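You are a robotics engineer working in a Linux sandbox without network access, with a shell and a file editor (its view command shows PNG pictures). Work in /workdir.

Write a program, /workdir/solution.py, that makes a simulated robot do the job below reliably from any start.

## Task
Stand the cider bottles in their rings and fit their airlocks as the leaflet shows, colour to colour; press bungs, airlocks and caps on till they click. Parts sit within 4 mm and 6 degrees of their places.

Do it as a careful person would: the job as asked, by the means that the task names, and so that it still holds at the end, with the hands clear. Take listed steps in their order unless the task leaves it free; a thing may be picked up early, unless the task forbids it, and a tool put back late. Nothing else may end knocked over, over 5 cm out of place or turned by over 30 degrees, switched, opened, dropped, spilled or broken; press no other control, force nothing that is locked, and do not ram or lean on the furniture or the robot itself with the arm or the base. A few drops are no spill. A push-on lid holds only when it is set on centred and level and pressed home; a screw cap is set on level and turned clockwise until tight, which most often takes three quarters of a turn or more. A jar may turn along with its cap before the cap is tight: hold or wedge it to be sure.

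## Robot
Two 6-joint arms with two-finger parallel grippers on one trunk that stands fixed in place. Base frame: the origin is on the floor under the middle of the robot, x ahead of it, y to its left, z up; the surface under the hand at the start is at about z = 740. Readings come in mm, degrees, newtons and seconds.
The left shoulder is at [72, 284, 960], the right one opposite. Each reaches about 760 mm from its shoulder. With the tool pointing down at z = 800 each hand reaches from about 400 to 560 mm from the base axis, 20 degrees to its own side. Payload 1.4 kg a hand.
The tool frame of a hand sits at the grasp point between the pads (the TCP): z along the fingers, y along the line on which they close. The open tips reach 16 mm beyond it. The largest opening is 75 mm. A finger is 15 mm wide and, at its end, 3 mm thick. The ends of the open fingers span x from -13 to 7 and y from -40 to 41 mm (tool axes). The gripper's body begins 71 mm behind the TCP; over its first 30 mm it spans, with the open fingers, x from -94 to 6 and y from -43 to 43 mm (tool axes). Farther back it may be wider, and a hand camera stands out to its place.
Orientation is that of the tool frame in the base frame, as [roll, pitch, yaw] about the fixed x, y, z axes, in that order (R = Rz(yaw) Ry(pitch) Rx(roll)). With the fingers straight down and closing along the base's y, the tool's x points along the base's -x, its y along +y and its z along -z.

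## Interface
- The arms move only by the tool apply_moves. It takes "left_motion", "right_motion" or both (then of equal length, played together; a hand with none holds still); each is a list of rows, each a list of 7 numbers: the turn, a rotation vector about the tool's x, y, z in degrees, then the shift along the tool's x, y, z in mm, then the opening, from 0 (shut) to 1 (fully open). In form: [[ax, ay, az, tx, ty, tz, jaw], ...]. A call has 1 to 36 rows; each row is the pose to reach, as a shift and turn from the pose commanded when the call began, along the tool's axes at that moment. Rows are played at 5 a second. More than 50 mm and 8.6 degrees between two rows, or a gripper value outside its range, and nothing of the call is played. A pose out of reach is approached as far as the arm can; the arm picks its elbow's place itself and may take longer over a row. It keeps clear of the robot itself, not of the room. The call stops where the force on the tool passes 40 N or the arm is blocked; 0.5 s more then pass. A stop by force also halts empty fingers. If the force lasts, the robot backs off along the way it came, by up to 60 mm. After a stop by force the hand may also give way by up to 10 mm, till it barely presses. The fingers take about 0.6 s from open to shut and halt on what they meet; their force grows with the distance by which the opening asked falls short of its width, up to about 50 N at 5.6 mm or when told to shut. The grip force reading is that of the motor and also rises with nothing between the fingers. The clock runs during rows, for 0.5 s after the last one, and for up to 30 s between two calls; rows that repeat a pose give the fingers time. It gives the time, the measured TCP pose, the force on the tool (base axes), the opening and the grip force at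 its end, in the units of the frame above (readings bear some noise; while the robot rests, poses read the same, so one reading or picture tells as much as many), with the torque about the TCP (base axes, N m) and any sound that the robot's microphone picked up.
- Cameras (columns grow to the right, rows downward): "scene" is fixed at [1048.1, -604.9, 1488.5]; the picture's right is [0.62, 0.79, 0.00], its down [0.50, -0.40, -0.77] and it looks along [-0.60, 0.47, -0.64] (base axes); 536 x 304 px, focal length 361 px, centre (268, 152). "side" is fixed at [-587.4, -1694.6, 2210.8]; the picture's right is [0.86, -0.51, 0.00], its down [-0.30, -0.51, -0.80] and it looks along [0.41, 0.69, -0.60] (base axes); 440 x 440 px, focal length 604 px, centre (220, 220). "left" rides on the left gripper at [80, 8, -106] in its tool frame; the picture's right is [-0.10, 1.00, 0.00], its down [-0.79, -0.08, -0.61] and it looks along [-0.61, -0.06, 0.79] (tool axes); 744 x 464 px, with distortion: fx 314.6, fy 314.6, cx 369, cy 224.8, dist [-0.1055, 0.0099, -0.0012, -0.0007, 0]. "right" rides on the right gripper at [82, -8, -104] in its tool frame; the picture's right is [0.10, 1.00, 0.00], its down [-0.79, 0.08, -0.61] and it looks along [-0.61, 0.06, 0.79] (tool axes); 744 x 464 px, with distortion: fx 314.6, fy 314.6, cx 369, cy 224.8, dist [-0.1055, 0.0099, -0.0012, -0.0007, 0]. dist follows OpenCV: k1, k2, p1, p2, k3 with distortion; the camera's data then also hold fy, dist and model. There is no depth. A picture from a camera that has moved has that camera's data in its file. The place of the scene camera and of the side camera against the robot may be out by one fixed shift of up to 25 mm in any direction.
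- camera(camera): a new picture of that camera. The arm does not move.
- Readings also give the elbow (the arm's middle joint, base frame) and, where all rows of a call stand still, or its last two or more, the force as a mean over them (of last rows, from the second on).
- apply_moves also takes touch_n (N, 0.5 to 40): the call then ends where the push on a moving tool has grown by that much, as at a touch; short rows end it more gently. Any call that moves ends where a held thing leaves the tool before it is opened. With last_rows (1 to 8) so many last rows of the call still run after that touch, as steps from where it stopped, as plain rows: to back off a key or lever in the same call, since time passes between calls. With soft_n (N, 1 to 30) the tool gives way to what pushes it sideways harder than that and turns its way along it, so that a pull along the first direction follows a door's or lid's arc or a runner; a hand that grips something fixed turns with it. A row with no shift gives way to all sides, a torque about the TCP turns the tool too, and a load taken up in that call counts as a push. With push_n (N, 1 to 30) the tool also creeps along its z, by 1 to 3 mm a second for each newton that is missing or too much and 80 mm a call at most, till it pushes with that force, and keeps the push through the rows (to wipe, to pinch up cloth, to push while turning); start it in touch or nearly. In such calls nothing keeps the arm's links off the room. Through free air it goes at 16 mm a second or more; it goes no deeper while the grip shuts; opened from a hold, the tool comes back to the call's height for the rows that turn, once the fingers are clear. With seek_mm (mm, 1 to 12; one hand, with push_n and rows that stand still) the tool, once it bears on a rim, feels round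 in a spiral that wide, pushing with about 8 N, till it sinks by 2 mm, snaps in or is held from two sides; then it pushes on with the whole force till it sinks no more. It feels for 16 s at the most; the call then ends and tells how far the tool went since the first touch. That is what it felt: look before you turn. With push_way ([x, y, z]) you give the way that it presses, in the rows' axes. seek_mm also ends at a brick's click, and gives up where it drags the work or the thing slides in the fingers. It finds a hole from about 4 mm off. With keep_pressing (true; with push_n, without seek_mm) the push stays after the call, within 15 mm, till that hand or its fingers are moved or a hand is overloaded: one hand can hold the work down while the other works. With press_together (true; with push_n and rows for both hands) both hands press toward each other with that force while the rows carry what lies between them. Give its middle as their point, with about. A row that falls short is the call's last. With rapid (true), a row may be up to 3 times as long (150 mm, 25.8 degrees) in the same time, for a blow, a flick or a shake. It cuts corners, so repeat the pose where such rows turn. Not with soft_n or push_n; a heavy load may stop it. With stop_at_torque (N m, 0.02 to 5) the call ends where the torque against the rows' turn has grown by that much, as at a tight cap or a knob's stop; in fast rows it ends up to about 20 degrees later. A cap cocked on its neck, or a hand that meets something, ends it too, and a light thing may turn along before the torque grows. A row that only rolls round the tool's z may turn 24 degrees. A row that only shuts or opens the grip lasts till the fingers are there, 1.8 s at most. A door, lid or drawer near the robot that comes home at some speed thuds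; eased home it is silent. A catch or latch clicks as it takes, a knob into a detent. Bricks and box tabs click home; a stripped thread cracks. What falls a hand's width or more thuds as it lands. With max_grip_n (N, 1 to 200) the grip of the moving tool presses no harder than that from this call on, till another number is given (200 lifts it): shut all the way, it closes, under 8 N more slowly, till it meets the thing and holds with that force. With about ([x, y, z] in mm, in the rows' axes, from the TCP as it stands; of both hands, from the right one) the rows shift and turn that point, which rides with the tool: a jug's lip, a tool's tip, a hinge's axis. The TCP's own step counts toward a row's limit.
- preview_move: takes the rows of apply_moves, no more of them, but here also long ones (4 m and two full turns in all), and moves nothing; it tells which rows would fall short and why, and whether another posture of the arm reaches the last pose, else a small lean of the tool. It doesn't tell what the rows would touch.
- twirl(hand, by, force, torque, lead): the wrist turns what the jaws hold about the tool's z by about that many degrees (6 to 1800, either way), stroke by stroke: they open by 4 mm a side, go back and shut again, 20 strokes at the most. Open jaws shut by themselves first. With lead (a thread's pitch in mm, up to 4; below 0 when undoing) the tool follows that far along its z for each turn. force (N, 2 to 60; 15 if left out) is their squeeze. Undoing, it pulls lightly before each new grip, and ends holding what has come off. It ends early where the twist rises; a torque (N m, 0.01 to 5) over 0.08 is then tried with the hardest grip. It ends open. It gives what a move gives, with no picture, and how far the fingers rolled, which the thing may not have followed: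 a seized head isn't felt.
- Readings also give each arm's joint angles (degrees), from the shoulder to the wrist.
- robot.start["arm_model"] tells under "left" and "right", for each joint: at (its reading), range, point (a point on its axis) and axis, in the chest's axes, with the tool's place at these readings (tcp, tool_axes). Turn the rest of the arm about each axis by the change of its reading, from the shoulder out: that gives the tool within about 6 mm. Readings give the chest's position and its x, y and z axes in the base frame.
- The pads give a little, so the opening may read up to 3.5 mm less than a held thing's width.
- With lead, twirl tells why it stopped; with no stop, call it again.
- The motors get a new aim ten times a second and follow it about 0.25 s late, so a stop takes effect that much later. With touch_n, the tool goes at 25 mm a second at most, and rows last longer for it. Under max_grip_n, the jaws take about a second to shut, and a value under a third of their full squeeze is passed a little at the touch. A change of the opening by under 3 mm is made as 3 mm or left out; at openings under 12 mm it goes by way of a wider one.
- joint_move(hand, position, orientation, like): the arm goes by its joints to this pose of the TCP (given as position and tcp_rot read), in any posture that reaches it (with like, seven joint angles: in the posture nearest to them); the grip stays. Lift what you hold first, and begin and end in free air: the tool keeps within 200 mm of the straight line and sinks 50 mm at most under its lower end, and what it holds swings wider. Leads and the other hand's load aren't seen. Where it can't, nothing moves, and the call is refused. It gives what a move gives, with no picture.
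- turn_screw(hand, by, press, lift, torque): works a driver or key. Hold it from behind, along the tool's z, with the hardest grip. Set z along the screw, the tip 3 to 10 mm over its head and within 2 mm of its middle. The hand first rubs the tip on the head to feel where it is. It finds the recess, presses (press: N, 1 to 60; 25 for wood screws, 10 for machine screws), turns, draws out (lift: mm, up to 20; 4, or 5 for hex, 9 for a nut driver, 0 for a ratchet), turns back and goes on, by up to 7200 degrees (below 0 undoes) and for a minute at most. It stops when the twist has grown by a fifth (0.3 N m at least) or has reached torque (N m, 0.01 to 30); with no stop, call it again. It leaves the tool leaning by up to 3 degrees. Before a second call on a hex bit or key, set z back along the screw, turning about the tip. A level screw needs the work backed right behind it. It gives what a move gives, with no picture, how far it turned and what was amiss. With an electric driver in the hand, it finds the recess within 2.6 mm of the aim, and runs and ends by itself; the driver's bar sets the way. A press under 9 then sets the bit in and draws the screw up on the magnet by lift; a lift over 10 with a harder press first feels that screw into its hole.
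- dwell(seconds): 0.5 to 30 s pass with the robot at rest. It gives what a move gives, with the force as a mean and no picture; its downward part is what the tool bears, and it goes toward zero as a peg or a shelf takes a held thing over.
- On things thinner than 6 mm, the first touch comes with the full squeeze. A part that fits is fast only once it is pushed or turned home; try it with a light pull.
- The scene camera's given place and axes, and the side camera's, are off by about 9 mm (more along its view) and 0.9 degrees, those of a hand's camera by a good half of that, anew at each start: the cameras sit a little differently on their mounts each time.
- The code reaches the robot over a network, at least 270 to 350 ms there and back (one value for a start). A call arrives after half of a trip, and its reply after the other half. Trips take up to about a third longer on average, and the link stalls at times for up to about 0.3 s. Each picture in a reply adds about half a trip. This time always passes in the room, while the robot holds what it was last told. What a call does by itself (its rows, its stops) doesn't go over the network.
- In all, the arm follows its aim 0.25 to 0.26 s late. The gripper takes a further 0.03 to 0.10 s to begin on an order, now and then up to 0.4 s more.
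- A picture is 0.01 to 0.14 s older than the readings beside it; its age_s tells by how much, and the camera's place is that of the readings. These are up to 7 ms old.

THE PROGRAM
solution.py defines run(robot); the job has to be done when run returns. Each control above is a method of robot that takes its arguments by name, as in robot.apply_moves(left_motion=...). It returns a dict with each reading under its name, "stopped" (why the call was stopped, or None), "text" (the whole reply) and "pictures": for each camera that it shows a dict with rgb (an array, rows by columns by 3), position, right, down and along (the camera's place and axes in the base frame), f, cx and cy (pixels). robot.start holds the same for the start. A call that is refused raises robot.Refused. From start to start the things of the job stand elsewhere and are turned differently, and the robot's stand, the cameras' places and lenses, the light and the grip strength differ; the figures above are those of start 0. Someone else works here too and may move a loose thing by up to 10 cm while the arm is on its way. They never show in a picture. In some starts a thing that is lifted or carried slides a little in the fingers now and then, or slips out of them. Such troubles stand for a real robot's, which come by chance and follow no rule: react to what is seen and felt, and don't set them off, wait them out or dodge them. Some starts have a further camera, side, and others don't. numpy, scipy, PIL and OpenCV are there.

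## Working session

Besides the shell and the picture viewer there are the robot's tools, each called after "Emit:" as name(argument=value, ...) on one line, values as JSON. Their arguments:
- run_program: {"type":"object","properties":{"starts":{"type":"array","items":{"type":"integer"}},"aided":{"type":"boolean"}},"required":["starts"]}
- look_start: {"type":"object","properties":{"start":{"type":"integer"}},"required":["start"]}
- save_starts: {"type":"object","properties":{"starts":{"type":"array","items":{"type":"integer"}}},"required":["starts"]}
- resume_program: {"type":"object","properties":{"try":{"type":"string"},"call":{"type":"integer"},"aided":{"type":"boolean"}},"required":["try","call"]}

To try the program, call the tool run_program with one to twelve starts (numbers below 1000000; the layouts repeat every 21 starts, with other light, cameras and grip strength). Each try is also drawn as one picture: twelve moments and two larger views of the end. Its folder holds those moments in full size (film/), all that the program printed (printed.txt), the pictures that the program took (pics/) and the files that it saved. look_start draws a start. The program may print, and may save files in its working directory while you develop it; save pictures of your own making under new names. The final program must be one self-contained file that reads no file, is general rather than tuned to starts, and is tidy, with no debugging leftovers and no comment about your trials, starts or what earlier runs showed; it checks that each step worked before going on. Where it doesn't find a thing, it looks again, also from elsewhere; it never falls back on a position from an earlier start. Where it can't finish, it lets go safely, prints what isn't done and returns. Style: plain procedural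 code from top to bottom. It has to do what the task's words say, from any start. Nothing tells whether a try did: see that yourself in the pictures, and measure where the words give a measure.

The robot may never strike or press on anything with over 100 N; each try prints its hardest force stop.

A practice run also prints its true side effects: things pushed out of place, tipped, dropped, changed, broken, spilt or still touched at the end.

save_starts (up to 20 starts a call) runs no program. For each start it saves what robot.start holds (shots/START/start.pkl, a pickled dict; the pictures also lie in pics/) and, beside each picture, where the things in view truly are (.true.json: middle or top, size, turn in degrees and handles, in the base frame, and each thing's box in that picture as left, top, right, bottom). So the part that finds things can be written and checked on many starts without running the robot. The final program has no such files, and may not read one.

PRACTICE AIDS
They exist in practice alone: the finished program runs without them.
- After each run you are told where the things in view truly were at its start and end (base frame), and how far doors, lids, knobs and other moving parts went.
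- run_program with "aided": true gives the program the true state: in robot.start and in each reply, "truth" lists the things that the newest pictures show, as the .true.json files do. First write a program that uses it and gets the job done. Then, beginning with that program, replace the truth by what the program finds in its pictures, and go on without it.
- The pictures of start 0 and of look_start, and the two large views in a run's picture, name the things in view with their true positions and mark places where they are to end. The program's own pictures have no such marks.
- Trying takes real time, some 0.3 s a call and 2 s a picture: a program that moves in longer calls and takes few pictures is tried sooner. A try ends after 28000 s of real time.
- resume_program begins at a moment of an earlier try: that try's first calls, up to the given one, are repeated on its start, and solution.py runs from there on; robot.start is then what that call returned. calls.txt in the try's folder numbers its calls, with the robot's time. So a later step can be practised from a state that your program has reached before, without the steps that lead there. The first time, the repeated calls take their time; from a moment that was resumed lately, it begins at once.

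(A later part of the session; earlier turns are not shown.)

Emit:
run_program(starts=[116,117,118,119,120,121,122,123,124,125], aided=true)

```text
start 116: the program ran to its end; ended at 66 s after 40 calls; force stops 0; side effects: none; picture: runs/019_start116/film.png
truly, at the start (base frame, mm): red trial bottle middle [500.0, 321.0, 812.0], turned 119.0 degrees; airlock float middle [456.0, -482.0, 762.0], turned 139.0 degrees; green trial bottle middle [604.0, 411.0, 812.0], turned -73.0 degrees; airlock float middle [342.0, -225.0, 762.0], turned 5.0 degrees; blue trial bottle middle [681.0, 137.0, 812.0], turned -54.0 degrees; airlock float middle [320.0, -400.0, 762.0], turned -173.0 degrees; red bung middle [754.0, -285.0, 753.0], turned 109.0 degrees; red airlock middle [483.0, -361.0, 757.0], turned -176.0 degrees; red airlock cap middle [451.0, -229.0, 747.0], turned -177.0 degrees; green bung middle [566.0, -329.0, 753.0], turned 58.0 degrees; green airlock middle [619.0, -227.0, 757.0], turned -5.0 degrees; green airlock cap middle [509.0, -557.0, 747.0], turned -62.0 degrees; blue bung middle [539.0, -268.0, 753.0], turned -8.0 degrees; blue airlock middle [367.0, -424.0, 757.0], turned -100.0 degrees; blue airlock cap middle [676.0, -194.0, 747.0], turned 58.0 degrees
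truly, at the end (base frame, mm): red trial bottle middle [500.0, 321.0, 812.0], turned 119.0 degrees; airlock float middle [456.0, -482.0, 762.0], turned 139.0 degrees; green trial bottle middle [604.0, 411.0, 812.0], turned -73.0 degrees; airlock float middle [342.0, -225.0, 762.0], turned 5.0 degrees; blue trial bottle middle [681.0, 137.0, 812.0], turned -54.0 degrees; airlock float middle [320.0, -400.0, 762.0], turned -173.0 degrees; red bung middle [754.0, -285.0, 753.0], turned 109.0 degrees; red airlock middle [483.0, -361.0, 757.0], turned -176.0 degrees; red airlock cap middle [451.0, -229.0, 747.0], turned -177.0 degrees; green bung middle [566.0, -329.0, 753.0], turned 58.0 degrees; green airlock middle [619.0, -227.0, 757.0], turned -5.0 degrees; green airlock cap middle [509.0, -557.0, 747.0], turned -62.0 degrees; blue bung middle [539.0, -268.0, 753.0], turned -8.0 degrees; blue airlock middle [367.0, -424.0, 757.0], turned -100.0 degrees; blue airlock cap middle [676.0, -194.0, 747.0], turned 58.0 degrees

start 117: the program ran to its end; ended at 66 s after 40 calls; force stops 0; side effects: none; picture: runs/019_start117/film.png
truly, at the start (base frame, mm): red trial bottle middle [574.0, 340.0, 812.0], turned 86.0 degrees; airlock float middle [717.0, -146.0, 762.0], turned 38.0 degrees; green trial bottle middle [366.0, 151.0, 812.0], turned -94.0 degrees; airlock float middle [294.0, -199.0, 762.0], turned -13.0 degrees; blue trial bottle middle [342.0, 282.0, 812.0], turned -137.0 degrees; airlock float middle [463.0, -109.0, 762.0], turned -97.0 degrees; red bung middle [544.0, -436.0, 753.0], turned -117.0 degrees; red airlock middle [570.0, -104.0, 757.0], turned -97.0 degrees; red airlock cap middle [445.0, -227.0, 747.0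], turned 168.0 degrees; green bung middle [764.0, -349.0, 753.0], turned -106.0 degrees; green airlock middle [726.0, -391.0, 757.0], turned 14.0 degrees; green airlock cap middle [627.0, -37.0, 747.0], turned 1.0 degrees; blue bung middle [487.0, -367.0, 753.0], turned -8.0 degrees; blue airlock middle [621.0, 68.0, 757.0], turned 118.0 degrees; blue airlock cap middle [387.0, -125.0, 747.0], turned -24.0 degrees; airlock rack middle [589.0, -213.0, 755.0], turned -89.0 degrees
truly, at the end (base frame, mm): red trial bottle middle [574.0, 340.0, 812.0], turned 86.0 degrees; airlock float middle [717.0, -146.0, 762.0], turned 38.0 degrees; green trial bottle middle [366.0, 151.0, 812.0], turned -94.0 degrees; airlock float middle [294.0, -199.0, 762.0], turned -13.0 degrees; blue trial bottle middle [342.0, 282.0, 812.0], turned -137.0 degrees; airlock float middle [463.0, -109.0, 762.0], turned -97.0 degrees; red bung middle [544.0, -436.0, 753.0], turned -117.0 degrees; red airlock middle [570.0, -104.0, 757.0], turned -97.0 degrees; red airlock cap middle [445.0, -227.0, 747.0], turned 168.0 degrees; green bung middle [764.0, -349.0, 753.0], turned -106.0 degrees; green airlock middle [726.0, -391.0, 757.0], turned 14.0 degrees; green airlock cap middle [627.0, -37.0, 747.0], turned 1.0 degrees; blue bung middle [487.0, -367.0, 753.0], turned -8.0 degrees; blue airlock middle [621.0, 68.0, 757.0], turned 118.0 degrees; blue airlock cap middle [387.0, -125.0, 747.0], turned -24.0 degrees

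start 118: the program ran to its end; ended at 66 s after 40 calls; force stops 0; side effects: none; picture: runs/019_start118/film.png
truly, at the start (base frame, mm): red trial bottle middle [390.0, 376.0, 812.0], turned -118.0 degrees; airlock float middle [707.0, -4.0, 762.0], turned -167.0 degrees; green trial bottle middle [745.0, 402.0, 812.0], turned -91.0 degrees; airlock float middle [593.0, 29.0, 762.0], turned 72.0 degrees; blue trial bottle middle [653.0, 155.0, 812.0], turned -23.0 degrees; airlock float middle [541.0, -466.0, 762.0], turned 99.0 degrees; red bung middle [312.0, -196.0, 753.0], turned -140.0 degrees; red airlock middle [461.0, -353.0, 757.0], turned 8.0 degrees; red airlock cap middle [393.0, -135.0, 747.0], turned 20.0 degrees; green bung middle [458.0, -161.0, 753.0], turned -125.0 degrees; green airlock middle [689.0, -276.0, 757.0], turned -145.0 degrees; green airlock cap middle [389.0, -361.0, 747.0], turned -111.0 degrees; blue bung middle [491.0, -293.0, 753.0], turned 2.0 degrees; blue airlock middle [703.0, -186.0, 757.0], turned 23.0 degrees; blue airlock cap middle [324.0, -2.0, 747.0], turned 42.0 degrees; airlock rack middle [610.0, -200.0, 755.0], turned -90.0 degrees
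truly, at the end (base frame, mm): red trial bottle middle [390.0, 376.0, 812.0], turned -118.0 degrees; airlock float middle [707.0, -4.0, 762.0], turned -167.0 degrees; green trial bottle middle [745.0, 402.0, 812.0], turned -91.0 degrees; airlock float middle [593.0, 29.0, 762.0], turned 72.0 degrees; blue trial bottle middle [653.0, 155.0, 812.0], turned -23.0 degrees; airlock float middle [541.0, -466.0, 762.0], turned 99.0 degrees; red bung middle [312.0, -196.0, 753.0], turned -140.0 degrees; red airlock middle [461.0, -353.0, 757.0], turned 8.0 degrees; red airlock cap middle [393.0, -135.0, 747.0], turned 20.0 degrees; green bung middle [458.0, -161.0, 753.0], turned -125.0 degrees; green airlock middle [689.0, -276.0, 757.0], turned -145.0 degrees; green airlock cap middle [389.0, -361.0, 747.0], turned -111.0 degrees; blue bung middle [491.0, -293.0, 753.0], turned 2.0 degrees; blue airlock middle [703.0, -186.0, 757.0], turned 23.0 degrees; blue airlock cap middle [324.0, -2.0, 747.0], turned 42.0 degrees

start 119: the program ran to its end; ended at 63 s after 40 calls; force stops 0; side effects: none; picture: runs/019_start119/film.png
truly, at the start (base frame, mm): red trial bottle middle [368.0, 550.0, 812.0], turned 108.0 degrees; airlock float middle [358.0, 218.0, 762.0], turned 39.0 degrees; green trial bottle middle [354.0, 387.0, 812.0], turned -4.0 degrees; airlock float middle [605.0, 234.0, 762.0], turned 9.0 degrees; blue trial bottle middle [604.0, 587.0, 812.0], turned -83.0 degrees; airlock float middle [438.0, -203.0, 762.0], turned -47.0 degrees; red bung middle [683.0, -26.0, 753.0], turned 3.0 degrees; red airlock middle [684.0, 112.0, 757.0], turned -55.0 degrees; red airlock cap middle [298.0, 132.0, 747.0], turned -91.0 degrees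; green bung middle [529.0, -97.0, 753.0], turned -172.0 degrees; green airlock middle [473.0, 3.0, 757.0], turned 82.0 degrees; green airlock cap middle [387.0, 12.0, 747.0], turned 8.0 degrees; blue bung middle [445.0, -88.0, 753.0], turned -100.0 degrees; blue airlock middle [298.0, 134.0, 771.0], turned -143.0 degrees; blue airlock cap middle [681.0, 290.0, 747.0], turned -100.0 degrees
truly, at the end (base frame, mm): red trial bottle middle [368.0, 550.0, 812.0], turned 108.0 degrees; airlock float middle [358.0, 218.0, 762.0], turned 39.0 degrees; green trial bottle middle [354.0, 387.0, 812.0], turned -4.0 degrees; airlock float middle [605.0, 234.0, 762.0], turned 9.0 degrees; blue trial bottle middle [604.0, 587.0, 812.0], turned -83.0 degrees; airlock float middle [438.0, -203.0, 762.0], turned -47.0 degrees; red bung middle [683.0, -26.0, 753.0], turned 3.0 degrees; red airlock middle [684.0, 112.0, 757.0], turned -55.0 degrees; red airlock cap middle [298.0, 132.0, 747.0], turned -91.0 degrees; green bung middle [529.0, -97.0, 753.0], turned -172.0 degrees; green airlock middle [473.0, 3.0, 757.0], turned 82.0 degrees; green airlock cap middle [387.0, 12.0, 747.0], turned 8.0 degrees; blue bung middle [445.0, -88.0, 753.0], turned -100.0 degrees; blue airlock middle [298.0, 134.0, 771.0], turned -143.0 degrees; blue airlock cap middle [681.0, 290.0, 747.0], turned -100.0 degrees

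start 120: the program ran to its end; ended at 66 s after 40 calls; force stops 0; side effects: none; picture: runs/019_start120/film.png
truly, at the start (base frame, mm): red trial bottle middle [386.0, 257.0, 812.0], turned -85.0 degrees; airlock float middle [710.0, -216.0, 762.0], turned -72.0 degrees; green trial bottle middle [644.0, -39.0, 812.0], turned -142.0 degrees; airlock float middle [437.0, -245.0, 762.0], turned -77.0 degrees; blue trial bottle middle [624.0, 81.0, 812.0], turned -90.0 degrees; airlock float middle [697.0, -117.0, 762.0], turned -122.0 degrees; red bung middle [720.0, -417.0, 753.0], turned -53.0 degrees; red airlock middle [590.0, -154.0, 757.0], turned -4.0 degrees; red airlock cap middle [329.0, -166.0, 747.0], turned -23.0 degrees; green bung middle [652.0, -175.0, 753.0], turned -172.0 degrees; green airlock middle [536.0, -448.0, 757.0], turned 6.0 degrees; green airlock cap middle [492.0, -462.0, 747.0], turned -111.0 degrees; blue bung middle [418.0, -416.0, 753.0], turned -42.0 degrees; blue airlock middle [415.0, -548.0, 757.0], turned 32.0 degrees; blue airlock cap middle [379.0, -92.0, 747.0], turned -53.0 degrees; airlock rack middle [610.0, -350.0, 755.0], turned -90.0 degrees
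truly, at the end (base frame, mm): red trial bottle middle [386.0, 257.0, 812.0], turned -85.0 degrees; airlock float middle [710.0, -216.0, 762.0], turned -72.0 degrees; green trial bottle middle [644.0, -39.0, 812.0], turned -142.0 degrees; airlock float middle [437.0, -245.0, 762.0], turned -77.0 degrees; blue trial bottle middle [624.0, 81.0, 812.0], turned -90.0 degrees; airlock float middle [697.0, -117.0, 762.0], turned -122.0 degrees; red bung middle [720.0, -417.0, 753.0], turned -53.0 degrees; red airlock middle [590.0, -154.0, 757.0], turned -4.0 degrees; red airlock cap middle [329.0, -166.0, 747.0], turned -23.0 degrees; green bung middle [652.0, -175.0, 753.0], turned -172.0 degrees; green airlock middle [536.0, -448.0, 757.0], turned 6.0 degrees; green airlock cap middle [492.0, -462.0, 747.0], turned -111.0 degrees; blue bung middle [418.0, -416.0, 753.0], turned -42.0 degrees; blue airlock middle [415.0, -548.0, 757.0], turned 32.0 degrees; blue airlock cap middle [379.0, -92.0, 747.0], turned -53.0 degrees

start 121: the program ran to its end; ended at 63 s after 40 calls; force stops 0; side effects: none; picture: runs/019_start121/film.png
truly, at the start (base frame, mm): red trial bottle middle [442.0, 427.0, 812.0], turned 153.0 degrees; airlock float middle [692.0, -71.0, 762.0], turned 22.0 degrees; green trial bottle middle [447.0, 700.0, 812.0], turned -86.0 degrees; airlock float middle [597.0, -316.0, 762.0], turned -48.0 degrees; blue trial bottle middle [588.0, 497.0, 812.0], turned 20.0 degrees; airlock float middle [394.0, -209.0, 762.0], turned 3.0 degrees; red bung middle [550.0, -241.0, 753.0], turned 40.0 degrees; red airlock middle [374.0, 156.0, 757.0], turned -14.0 degrees; red airlock cap middle [355.0, 200.0, 747.0], turned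 -41.0 degrees; green bung middle [495.0, -140.0, 753.0], turned 67.0 degrees; green airlock middle [645.0, 349.0, 757.0], turned -103.0 degrees; green airlock cap middle [649.0, 93.0, 747.0], turned -45.0 degrees; blue bung middle [321.0, -114.0, 753.0], turned 159.0 degrees; blue airlock middle [660.0, 163.0, 757.0], turned -173.0 degrees; blue airlock cap middle [617.0, 250.0, 747.0], turned 74.0 degrees
truly, at the end (base frame, mm): red trial bottle middle [442.0, 427.0, 812.0], turned 153.0 degrees; airlock float middle [692.0, -71.0, 762.0], turned 22.0 degrees; green trial bottle middle [447.0, 700.0, 812.0], turned -86.0 degrees; airlock float middle [597.0, -316.0, 762.0], turned -48.0 degrees; blue trial bottle middle [588.0, 497.0, 812.0], turned 20.0 degrees; airlock float middle [394.0, -209.0, 762.0], turned 3.0 degrees; red bung middle [550.0, -241.0, 753.0], turned 40.0 degrees; red airlock middle [374.0, 156.0, 757.0], turned -14.0 degrees; red airlock cap middle [355.0, 200.0, 747.0], turned -41.0 degrees; green bung middle [495.0, -140.0, 753.0], turned 67.0 degrees; green airlock middle [645.0, 349.0, 757.0], turned -103.0 degrees; green airlock cap middle [649.0, 93.0, 747.0], turned -45.0 degrees; blue bung middle [321.0, -114.0, 753.0], turned 159.0 degrees; blue airlock middle [660.0, 163.0, 757.0], turned -173.0 degrees; blue airlock cap middle [617.0, 250.0, 747.0], turned 74.0 degrees

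start 122: the program ran to its end; ended at 63 s after 40 calls; force stops 0; side effects: none; picture: runs/019_start122/film.png
truly, at the start (base frame, mm): red trial bottle middle [336.0, 601.0, 812.0], turned -147.0 degrees; airlock float middle [589.0, 341.0, 762.0], turned -104.0 degrees; green trial bottle middle [341.0, 416.0, 812.0], turned 172.0 degrees; airlock float middle [657.0, 234.0, 762.0], turned 175.0 degrees; blue trial bottle middle [533.0, 605.0, 812.0], turned 163.0 degrees; airlock float middle [611.0, 180.0, 762.0], turned 178.0 degrees; red bung middle [371.0, -103.0, 753.0], turned -57.0 degrees; red airlock middle [652.0, -193.0, 757.0], turned -106.0 degrees; red airlock cap middle [553.0, -139.0, 747.0], turned -11.0 degrees; green bung middle [704.0, 79.0, 753.0], turned 66.0 degrees; green airlock middle [390.0, 129.0, 757.0], turned 32.0 degrees; green airlock cap middle [275.0, 57.0, 747.0], turned 32.0 degrees; blue bung middle [471.0, -232.0, 753.0], turned 153.0 degrees; blue airlock middle [470.0, -45.0, 757.0], turned 46.0 degrees; blue airlock cap middle [676.0, 171.0, 747.0], turned 6.0 degrees; airlock rack middle [610.0, 0.0, 755.0], turned -90.0 degrees
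truly, at the end (base frame, mm): red trial bottle middle [336.0, 601.0, 812.0], turned -147.0 degrees; airlock float middle [589.0, 341.0, 762.0], turned -104.0 degrees; green trial bottle middle [341.0, 416.0, 812.0], turned 172.0 degrees; airlock float middle [657.0, 234.0, 762.0], turned 175.0 degrees; blue trial bottle middle [533.0, 605.0, 812.0], turned 163.0 degrees; airlock float middle [611.0, 180.0, 762.0], turned 178.0 degrees; red bung middle [371.0, -103.0, 753.0], turned -57.0 degrees; red airlock middle [652.0, -193.0, 757.0], turned -106.0 degrees; red airlock cap middle [553.0, -139.0, 747.0], turned -11.0 degrees; green bung middle [704.0, 79.0, 753.0], turned 66.0 degrees; green airlock middle [390.0, 129.0, 757.0], turned 32.0 degrees; green airlock cap middle [275.0, 57.0, 747.0], turned 32.0 degrees; blue bung middle [471.0, -232.0, 753.0], turned 153.0 degrees; blue airlock middle [470.0, -45.0, 757.0], turned 46.0 degrees; blue airlock cap middle [676.0, 171.0, 747.0], turned 6.0 degrees

start 123: the program ran to its end; ended at 64 s after 40 calls; force stops 0; side effects: none; picture: runs/019_start123/film.png
truly, at the start (base frame, mm): red trial bottle middle [401.0, 384.0, 812.0], turned 25.0 degrees; airlock float middle [664.0, -67.0, 762.0], turned -143.0 degrees; green trial bottle middle [539.0, 309.0, 812.0], turned 108.0 degrees; airlock float middle [518.0, -112.0, 762.0], turned -142.0 degrees; blue trial bottle middle [390.0, 160.0, 812.0], turned -61.0 degrees; airlock float middle [276.0, -287.0, 762.0], turned -173.0 degrees; red bung middle [569.0, -361.0, 753.0], turned 17.0 degrees; red airlock middle [515.0, -422.0, 757.0], turned -15.0 degrees; red airlock cap middle [748.0, -91.0, 747.0], turned -9.0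 degrees; green bung middle [464.0, -206.0, 753.0], turned 49.0 degrees; green airlock middle [587.0, 106.0, 757.0], turned -54.0 degrees; green airlock cap middle [589.0, -9.0, 747.0], turned 171.0 degrees; blue bung middle [630.0, -332.0, 753.0], turned 129.0 degrees; blue airlock middle [428.0, -434.0, 757.0], turned -48.0 degrees; blue airlock cap middle [378.0, -227.0, 747.0], turned -43.0 degrees; airlock rack middle [610.0, -200.0, 755.0], turned -90.0 degrees
truly, at the end (base frame, mm): red trial bottle middle [401.0, 384.0, 812.0], turned 25.0 degrees; airlock float middle [664.0, -67.0, 762.0], turned -143.0 degrees; green trial bottle middle [539.0, 309.0, 812.0], turned 108.0 degrees; airlock float middle [518.0, -112.0, 762.0], turned -142.0 degrees; blue trial bottle middle [390.0, 160.0, 812.0], turned -61.0 degrees; airlock float middle [276.0, -287.0, 762.0], turned -173.0 degrees; red bung middle [569.0, -361.0, 753.0], turned 17.0 degrees; red airlock middle [515.0, -422.0, 757.0], turned -15.0 degrees; red airlock cap middle [748.0, -91.0, 747.0], turned -9.0 degrees; green bung middle [464.0, -206.0, 753.0], turned 49.0 degrees; green airlock middle [587.0, 106.0, 757.0], turned -54.0 degrees; green airlock cap middle [589.0, -9.0, 747.0], turned 171.0 degrees; blue bung middle [630.0, -332.0, 753.0], turned 129.0 degrees; blue airlock middle [428.0, -434.0, 757.0], turned -48.0 degrees; blue airlock cap middle [378.0, -227.0, 747.0], turned -43.0 degrees

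start 124: the program ran to its end; ended at 63 s after 40 calls; force stops 0; side effects: none; picture: runs/019_start124/film.png
truly, at the start (base frame, mm): red trial bottle middle [348.0, 501.0, 812.0], turned 9.0 degrees; airlock float middle [498.0, -273.0, 762.0], turned -152.0 degrees; green trial bottle middle [624.0, 633.0, 812.0], turned -71.0 degrees; airlock float middle [566.0, -27.0, 762.0], turned -78.0 degrees; blue trial bottle middle [404.0, 318.0, 812.0], turned 80.0 degrees; airlock float middle [677.0, 190.0, 762.0], turned -31.0 degrees; red bung middle [536.0, -145.0, 753.0], turned 51.0 degrees; red airlock middle [344.0, 147.0, 757.0], turned -27.0 degrees; red airlock cap middle [602.0, 209.0, 747.0], turned 49.0 degrees; green bung middle [658.0, -212.0, 753.0], turned -32.0 degrees; green airlock middle [721.0, -47.0, 757.0], turned 86.0 degrees; green airlock cap middle [513.0, 52.0, 747.0], turned 76.0 degrees; blue bung middle [388.0, -103.0, 753.0], turned 89.0 degrees; blue airlock middle [424.0, -222.0, 757.0], turned -141.0 degrees; blue airlock cap middle [383.0, 95.0, 747.0], turned 146.0 degrees; airlock rack middle [650.0, -4.0, 755.0], turned -91.0 degrees
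truly, at the end (base frame, mm): red trial bottle middle [348.0, 501.0, 812.0], turned 9.0 degrees; airlock float middle [498.0, -273.0, 762.0], turned -152.0 degrees; green trial bottle middle [624.0, 633.0, 812.0], turned -71.0 degrees; airlock float middle [566.0, -27.0, 762.0], turned -78.0 degrees; blue trial bottle middle [404.0, 318.0, 812.0], turned 80.0 degrees; airlock float middle [677.0, 190.0, 762.0], turned -31.0 degrees; red bung middle [536.0, -145.0, 753.0], turned 51.0 degrees; red airlock middle [344.0, 147.0, 757.0], turned -27.0 degrees; red airlock cap middle [602.0, 209.0, 747.0], turned 49.0 degrees; green bung middle [658.0, -212.0, 753.0], turned -32.0 degrees; green airlock middle [721.0, -47.0, 757.0], turned 86.0 degrees; green airlock cap middle [513.0, 52.0, 747.0], turned 76.0 degrees; blue bung middle [388.0, -103.0, 753.0], turned 89.0 degrees; blue airlock middle [424.0, -222.0, 757.0], turned -141.0 degrees; blue airlock cap middle [383.0, 95.0, 747.0], turned 146.0 degrees

start 125: the program ran to its end; ended at 65 s after 40 calls; force stops 0; side effects: none; picture: runs/019_start125/film.png
truly, at the start (base frame, mm): red trial bottle middle [477.0, 330.0, 812.0], turned 156.0 degrees; airlock float middle [706.0, -69.0, 762.0], turned 98.0 degrees; green trial bottle middle [364.0, 179.0, 812.0], turned 60.0 degrees; airlock float middle [637.0, 36.0, 762.0], turned -93.0 degrees; blue trial bottle middle [616.0, 133.0, 812.0], turned -61.0 degrees; airlock float middle [279.0, -333.0, 762.0], turned 175.0 degrees; red bung middle [635.0, -102.0, 753.0], turned 169.0 degrees; red airlock middle [568.0, -406.0, 757.0], turned 13.0 degrees; red airlock cap middle [309.0, -57.0, 747.0], turned -40.0 degrees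; green bung middle [681.0, -489.0, 753.0], turned -74.0 degrees; green airlock middle [447.0, -449.0, 757.0], turned 19.0 degrees; green airlock cap middle [367.0, -346.0, 747.0], turned -127.0 degrees; blue bung middle [490.0, -554.0, 753.0], turned 2.0 degrees; blue airlock middle [374.0, -353.0, 771.0], turned 130.0 degrees; blue airlock cap middle [350.0, 70.0, 747.0], turned 81.0 degrees; airlock rack middle [613.0, -329.0, 755.0], turned -86.0 degrees
truly, at the end (base frame, mm): red trial bottle middle [477.0, 330.0, 812.0], turned 156.0 degrees; airlock float middle [706.0, -69.0, 762.0], turned 98.0 degrees; green trial bottle middle [364.0, 179.0, 812.0], turned 60.0 degrees; airlock float middle [637.0, 36.0, 762.0], turned -93.0 degrees; blue trial bottle middle [616.0, 133.0, 812.0], turned -61.0 degrees; airlock float middle [279.0, -333.0, 762.0], turned 175.0 degrees; red bung middle [635.0, -102.0, 753.0], turned 169.0 degrees; red airlock middle [568.0, -406.0, 757.0], turned 13.0 degrees; red airlock cap middle [309.0, -57.0, 747.0], turned -40.0 degrees; green bung middle [681.0, -489.0, 753.0], turned -74.0 degrees; green airlock middle [447.0, -449.0, 757.0], turned 19.0 degrees; green airlock cap middle [367.0, -346.0, 747.0], turned -127.0 degrees; blue bung middle [490.0, -554.0, 753.0], turned 2.0 degrees; blue airlock middle [374.0, -353.0, 771.0], turned 130.0 degrees; blue airlock cap middle [350.0, 70.0, 747.0], turned 81.0 degrees
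```

```bash
cd /workdir; ls; cat kin.py; cat util.py; cat vis0.py
```

```text
an1.py
an2.py
an3.py
an4.py
an5.py
an6.py
cal21.py
cams.pkl
exp
kin.py
kin0.py
mk.sh
pics
runs
shots
solution.py
start0
util.py
view
vis0.py
import numpy as np
from scipy.spatial.transform import Rotation as Ro
SIDE={'left':1.0,'right':-1.0}
LIM=np.array([[-148,173],[-88,118],[2,175],[-88,88],[2,178],[-118,118]],float)
def rx(a):
    c,s=np.cos(np.radians(a)),np.sin(np.radians(a)); return np.array([[1,0,0],[0,c,-s],[0,s,c]])
def ry(a):
    c,s=np.cos(np.radians(a)),np.sin(np.radians(a)); return np.array([[c,0,s],[0,1,0],[-s,0,c]])
def rz(a):
    c,s=np.cos(np.radians(a)),np.sin(np.radians(a)); return np.array([[c,-s,0],[s,c,0],[0,0,1]])
def fk(hand,q,chain=False):
    s=SIDE[hand]
    R=rz(-s*q[0]); p0=np.array([60,300*s,960.]); sh=p0+R@[20,0,0]
    R=R@ry(q[1]); el=sh+R@[0,0,264]
    R=R@ry(q[2]); w5=el+R@[-60,0,245]
    R=R@ry(q[3]); w6=w5+R@[0,0,74]
    R=R@rx(-s*(q[4]-90))@rz(-s*q[5])
    p=w6+R@[44,0,166.3]
    if chain: return p,R,[p0,sh,el,w5,w6]
    return p,R
def ik(hand,p,R):
    s=SIDE[hand]
    w6=p-R@[44,0,166.3]-[60,300*s,960]
    yaw=np.degrees(np.arctan2(w6[1],w6[0]))
    A=rz(-yaw)@R; z=A[:,2]
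    b=np.degrees(np.arcsin(np.clip(-z[1],-1,1)))
    phi=np.degrees(np.arctan2(z[0],z[2]))%360
    B=rx(-b)@ry(-phi)@A
    roll=np.degrees(np.arctan2(B[1,0],B[0,0]))
    r=np.hypot(w6[0],w6[1])-20-74*np.sin(np.radians(phi)); h=w6[2]-74*np.cos(np.radians(phi))
    L1,L2=264,np.hypot(60,245); off=np.degrees(np.arctan2(60,245))
    d=np.hypot(r,h); c=(d*d-L1*L1-L2*L2)/(2*L1*L2)
    e=np.arccos(np.clip(c,-1,1))
    q2=np.degrees(np.arctan2(r,h)-np.arctan2(L2*np.sin(e),L1+L2*np.cos(e)))
    q3=np.degrees(e)+off
    return np.array([-s*yaw,q2,q3,phi-q2-q3,90-s*b,-s*roll]), L1+L2-d
def tool(az,tilt,roll=0):
    return rz(az)@ry(180-tilt)@rz(roll)
if __name__=='__main__':
    from kin0 import *
    np.set_printoptions(precision=2,suppress=True)
    rng=np.random.default_rng(0)
    d=load(0)
    for h in SIDE:
        for k in range(4):
            q=rng.uniform([-50,0,30,-60,30,-110],[50,90,120,80,150,110])
            H,_=fk_model(d['arm_model'][h],[q[0],q[1],0,*q[2:]])
            p,R=fk(h,q)
            print(H[:3,3]+[0,0,960]-p,abs(H[:3,:3]-R).max(),ik(h,p,R)[0]-q)
    for p,t in [([600,-40,1000],40),([680,-40,1000],50),([700,-40,1020],55),([740,-40,980],50)]:
        print(ik('right',np.array(p,float),tool(0,t)),ik('left',np.array(p,float),tool(0,t)))
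import pickle, json, glob, numpy as np
def load(i): return pickle.load(open(f'/workdir/shots/{i}/start.pkl','rb'))
def truth(i):
    out={}
    for f in glob.glob(f'/workdir/shots/{i}/pics/*.true.json'):
        for t in json.load(open(f))['things']:
            out[(t['name'],tuple(t['centre']))]=t
    return sorted(out.values(),key=lambda t:t['name'])
from PIL import Image, ImageDraw
def sheet(ims,path,cols=2,labels=None):
    ims=[Image.fromarray(np.ascontiguousarray(i)) if isinstance(i,np.ndarray) else i for i in ims]
    w=max(i.width for i in ims);h=max(i.height for i in ims)
    W=Image.new('RGB',(w*cols,h*((len(ims)+cols-1)//cols)))
    for k,i in enumerate(ims):
        i=i.copy()
        if labels: ImageDraw.Draw(i).text((3,3),str(labels[k]),fill='yellow')
        W.paste(i,(w*(k%cols),h*(k//cols)))
    W.save(path)
def log(run): return pickle.load(open(f'/workdir/runs/{run}/log.pkl','rb'))
import numpy as np, cv2
from scipy.spatial.transform import Rotation as Ro
from scipy.optimize import least_squares
from util import *
from kin import *
def cam_of(pic): return np.array(pic['position'],float),Ro.from_matrix(np.array([pic['right'],pic['down'],pic['along']]).T).as_matrix()
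def proj(pic,C,R,P):
    X=(np.asarray(P,float)-C)@R
    z=np.maximum(X[...,2],1e-3); x=X[...,0]/z; y=X[...,1]/z
    k1,k2,p1,p2,k3=pic.get('dist',[0]*5); r2=np.minimum(x*x+y*y,4)
    g=1+k1*r2+k2*r2*r2+k3*r2**3
    u=x*g+2*p1*x*y+p2*(r2+2*x*x); v=y*g+p1*(r2+2*y*y)+2*p2*x*y
    return np.stack([pic['f']*u+pic['cx'],pic.get('fy',pic['f'])*v+pic['cy']],-1)
def rays(pic,R,uv):
    K=np.array([[pic['f'],0,pic['cx']],[0,pic.get('fy',pic['f']),pic['cy']],[0,0,1]])
    n=cv2.undistortPointsIter(np.asarray(uv,float).reshape(-1,1,2),K,np.array(pic.get('dist',[0]*5),float),None,None,(3,30,1e-7)).reshape(-1,2)
    d=np.c_[n,np.ones(len(n))]@R.T
    return d/np.linalg.norm(d,axis=1,keepdims=True)
def masks(rgb):
    f=cv2.GaussianBlur(rgb.astype(np.float32),(0,0),0.8)+6
    r,g,b=f[...,0],f[...,1],f[...,2]; m=f.max(2)
    return {'red':((r-np.maximum(g,b))/m>.36)&((g-b)/m<.16),'green':(g-np.maximum(r,b))/m>.16,'blue':((b-r)/m>.28)&(b>g)}
def blobs(rgb):
    out=[]
    for c,m in masks(rgb).items():
        n,lab,st,cen=cv2.connectedComponentsWithStats(m.astype(np.uint8))
        out+=[(c,cen[i],st[i]) for i in range(1,n) if st[i,4]>40]
    return out
def frame(a):
    a=a/np.linalg.norm(a); u=np.cross(a,[0,0,1] if abs(a[2])<.9 else [0,1,0]); u/=np.linalg.norm(u); return u,np.cross(a,u),a
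def outline(pic,C,R,pos,axis,pieces,n=40):
    u,v,a=frame(np.asarray(axis,float)); th=np.linspace(0,2*np.pi,n,endpoint=False)
    ring=np.cos(th)[:,None]*u+np.sin(th)[:,None]*v
    H=[]
    for pc in pieces:
        P=np.concatenate([pos+a*z+r*ring for z,r in pc]); X=(P-C)@R
        if X[:,2].min()<10: return np.zeros((0,3)),np.zeros((0,2))
        xy=(X[:,:2]/X[:,2:]*300).astype(np.float32); idx=cv2.convexHull(xy,returnPoints=False).ravel(); H.append((P[idx],xy[idx]))
    PP=[];NN=[]
    for i,(P,xy) in enumerate(H):
        Q=np.roll(P,-1,0); L=np.linalg.norm(np.roll(xy,-1,0)-xy,axis=1); s=np.r_[0,np.cumsum(L)]
        t=np.arange(0,s[-1],2.5); k=np.searchsorted(s,t,'right')-1
        p=P[k]+(Q[k]-P[k])*((t-s[k])/L[k])[:,None]; d=Q[k]-P[k]; d/=np.linalg.norm(d,axis=1,keepdims=True)
        X=(p-C)@R; w=X[:,:2]/X[:,2:]*300
        keep=np.array([all(j==i or cv2.pointPolygonTest(H[j][1],(float(x),float(y)),True)<-1.5 for j in range(len(H))) for x,y in w],bool)
        tt=proj(pic,C,R,p+.1*d)-proj(pic,C,R,p); tt/=np.linalg.norm(tt,axis=1,keepdims=True)+1e-12
        PP.append(p[keep]); NN.append(np.c_[tt[:,1],-tt[:,0]][keep])
    return np.concatenate(PP),np.concatenate(NN)
def edges(img,mask,uv,nrm,span):
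    s=np.arange(-span-3,span+3.01,.5)
    G=(uv[:,None]+s[None,:,None]*nrm[:,None]).astype(np.float32)
    prof=cv2.remap(img,G[...,0],G[...,1],cv2.INTER_LINEAR); m=cv2.remap(mask,G[...,0],G[...,1],cv2.INTER_LINEAR)
    off=np.full(len(uv),np.nan); h,w=mask.shape
    for i in range(len(uv)):
        if not(4<uv[i,0]<w-5 and 4<uv[i,1]<h-5): continue
        k=np.flatnonzero((m[i,6:-7]>=.5)&(m[i,7:-6]<.5))+6
        if not len(k): continue
        k=k[np.argmin(abs(s[k]))]
        a=prof[i,k-6:k-3].mean(0); b=prof[i,k+4:k+7].mean(0); d=a-b
        if d@d<400 or (b.max()<75 and b.max()-b.min()<14): continue
        t=np.clip((prof[i,k-4:k+5]-b)@d/(d@d),0,1)
        off[i]=s[k-4]-.25+.5*t.sum()
    return off
SH={'cap':[[(0,20),(12.5,20),(14,18.5)]],'bung':[[(12,17),(25,17),(26,16)],[(0,10),(3,11.5),(12,11.5)]]}
def solve_cam(pic,T,prior=1.):
    C0,R0=cam_of(pic); B=blobs(pic['rgb'])
    obj=[(t['name'].split()[0],t['name'].split()[-1],np.array(t['centre'][:2]+[740.])) for t in T if t['name'].split()[-1] in SH]
    best=None
    for c,k,p in obj:
        pc=p+[0,0,7 if k=='cap' else 16]
        for bc,cen,st in B:
            if bc!=c: continue
            d1=rays(pic,R0,cen)[0]; d2=(pc-C0)/np.linalg.norm(pc-C0); v=np.cross(d1,d2)
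            if np.linalg.norm(v)>.15 or d1@d2<0: continue
            for tw in np.radians([-4,-2,0,2,4]):
                R=Ro.from_rotvec(d2*tw).as_matrix()@Ro.from_rotvec(v).as_matrix()@R0
                e=np.array([min([np.linalg.norm(proj(pic,C0,R,p2+[0,0,7 if k2=='cap' else 16])-ce) for b2,ce,_ in B if b2==c2]+[12]) for c2,k2,p2 in obj])
                if best is None or e.sum()<best[0]: best=(e.sum(),R,e)
    if best is None or (best[2]<12).sum()<3: return None
    C,R=C0.copy(),best[1]; img=pic['rgb'].astype(np.float32); M={c:m.astype(np.float32) for c,m in masks(pic['rgb']).items()}
    for span in (12,8,4,2,2):
        P=[];N=[];U=[];I=[]
        for i,(c,k,p) in enumerate(obj):
            p3,n=outline(pic,C,R,p,[0,0,1],SH[k])
            if len(p3)<5: continue
            uv=proj(pic,C,R,p3); o=edges(img,M[c],uv,n,span); g=~np.isnan(o)
            if g.mean()>.6: P.append(p3[g]);N.append(n[g]);U.append((uv+o[:,None]*n)[g]);I.append(np.full(g.sum(),i))
        if len(P)<3: return None
        P,N,U,I=map(np.concatenate,(P,N,U,I))
        f=lambda x:np.r_[((proj(pic,C+x[:3],Ro.from_rotvec(x[3:]/300).as_matrix()@R,P)-U)*N).sum(1),(C+x[:3]-C0)/10*prior]
        r=least_squares(f,np.zeros(6),loss='soft_l1',f_scale=span/4); C=C+r.x[:3]; R=Ro.from_rotvec(r.x[3:]/300).as_matrix()@R
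    return C,R,P,N,U,I,r.fun[:-3],obj
if __name__=='__main__':
    np.set_printoptions(precision=1,suppress=True,linewidth=170)
    out={}
    for run in ('005_start0','005_start21','005_start42','005_start3'):
        L=log(run); T=truth(int(run.split('start')[1])%21); out[run]=[]
        for l in L:
            s=solve_cam(l['pic'],T)
            if s is None: continue
            C,R,P,N,U,I,res,obj=s; C0,R0=cam_of(l['pic']); h=l['hand']
            Rt=Ro.from_euler('xyz',l['r'][h+'_tcp_rot'],degrees=True).as_matrix()
            q=np.delete(l['r'][h+'_joint angles'],2)
            pic={k:v for k,v in l['pic'].items() if k!='rgb'}
            out[run].append(dict(h=h,q=q,r=l['r'],pic=pic,C=C,R=R,P=P,N=N,U=U,I=I,res=res,obj=obj))
            if run=='005_start21': print(h,q,len(set(I)),'dC',C-C0,'rot(world)',np.degrees(Ro.from_matrix(R@R0.T).as_rotvec()),'rms %.2f mean %.2f'%(res.std(),res.mean()))
    pickle.dump(out,open('cams.pkl','wb'))
```

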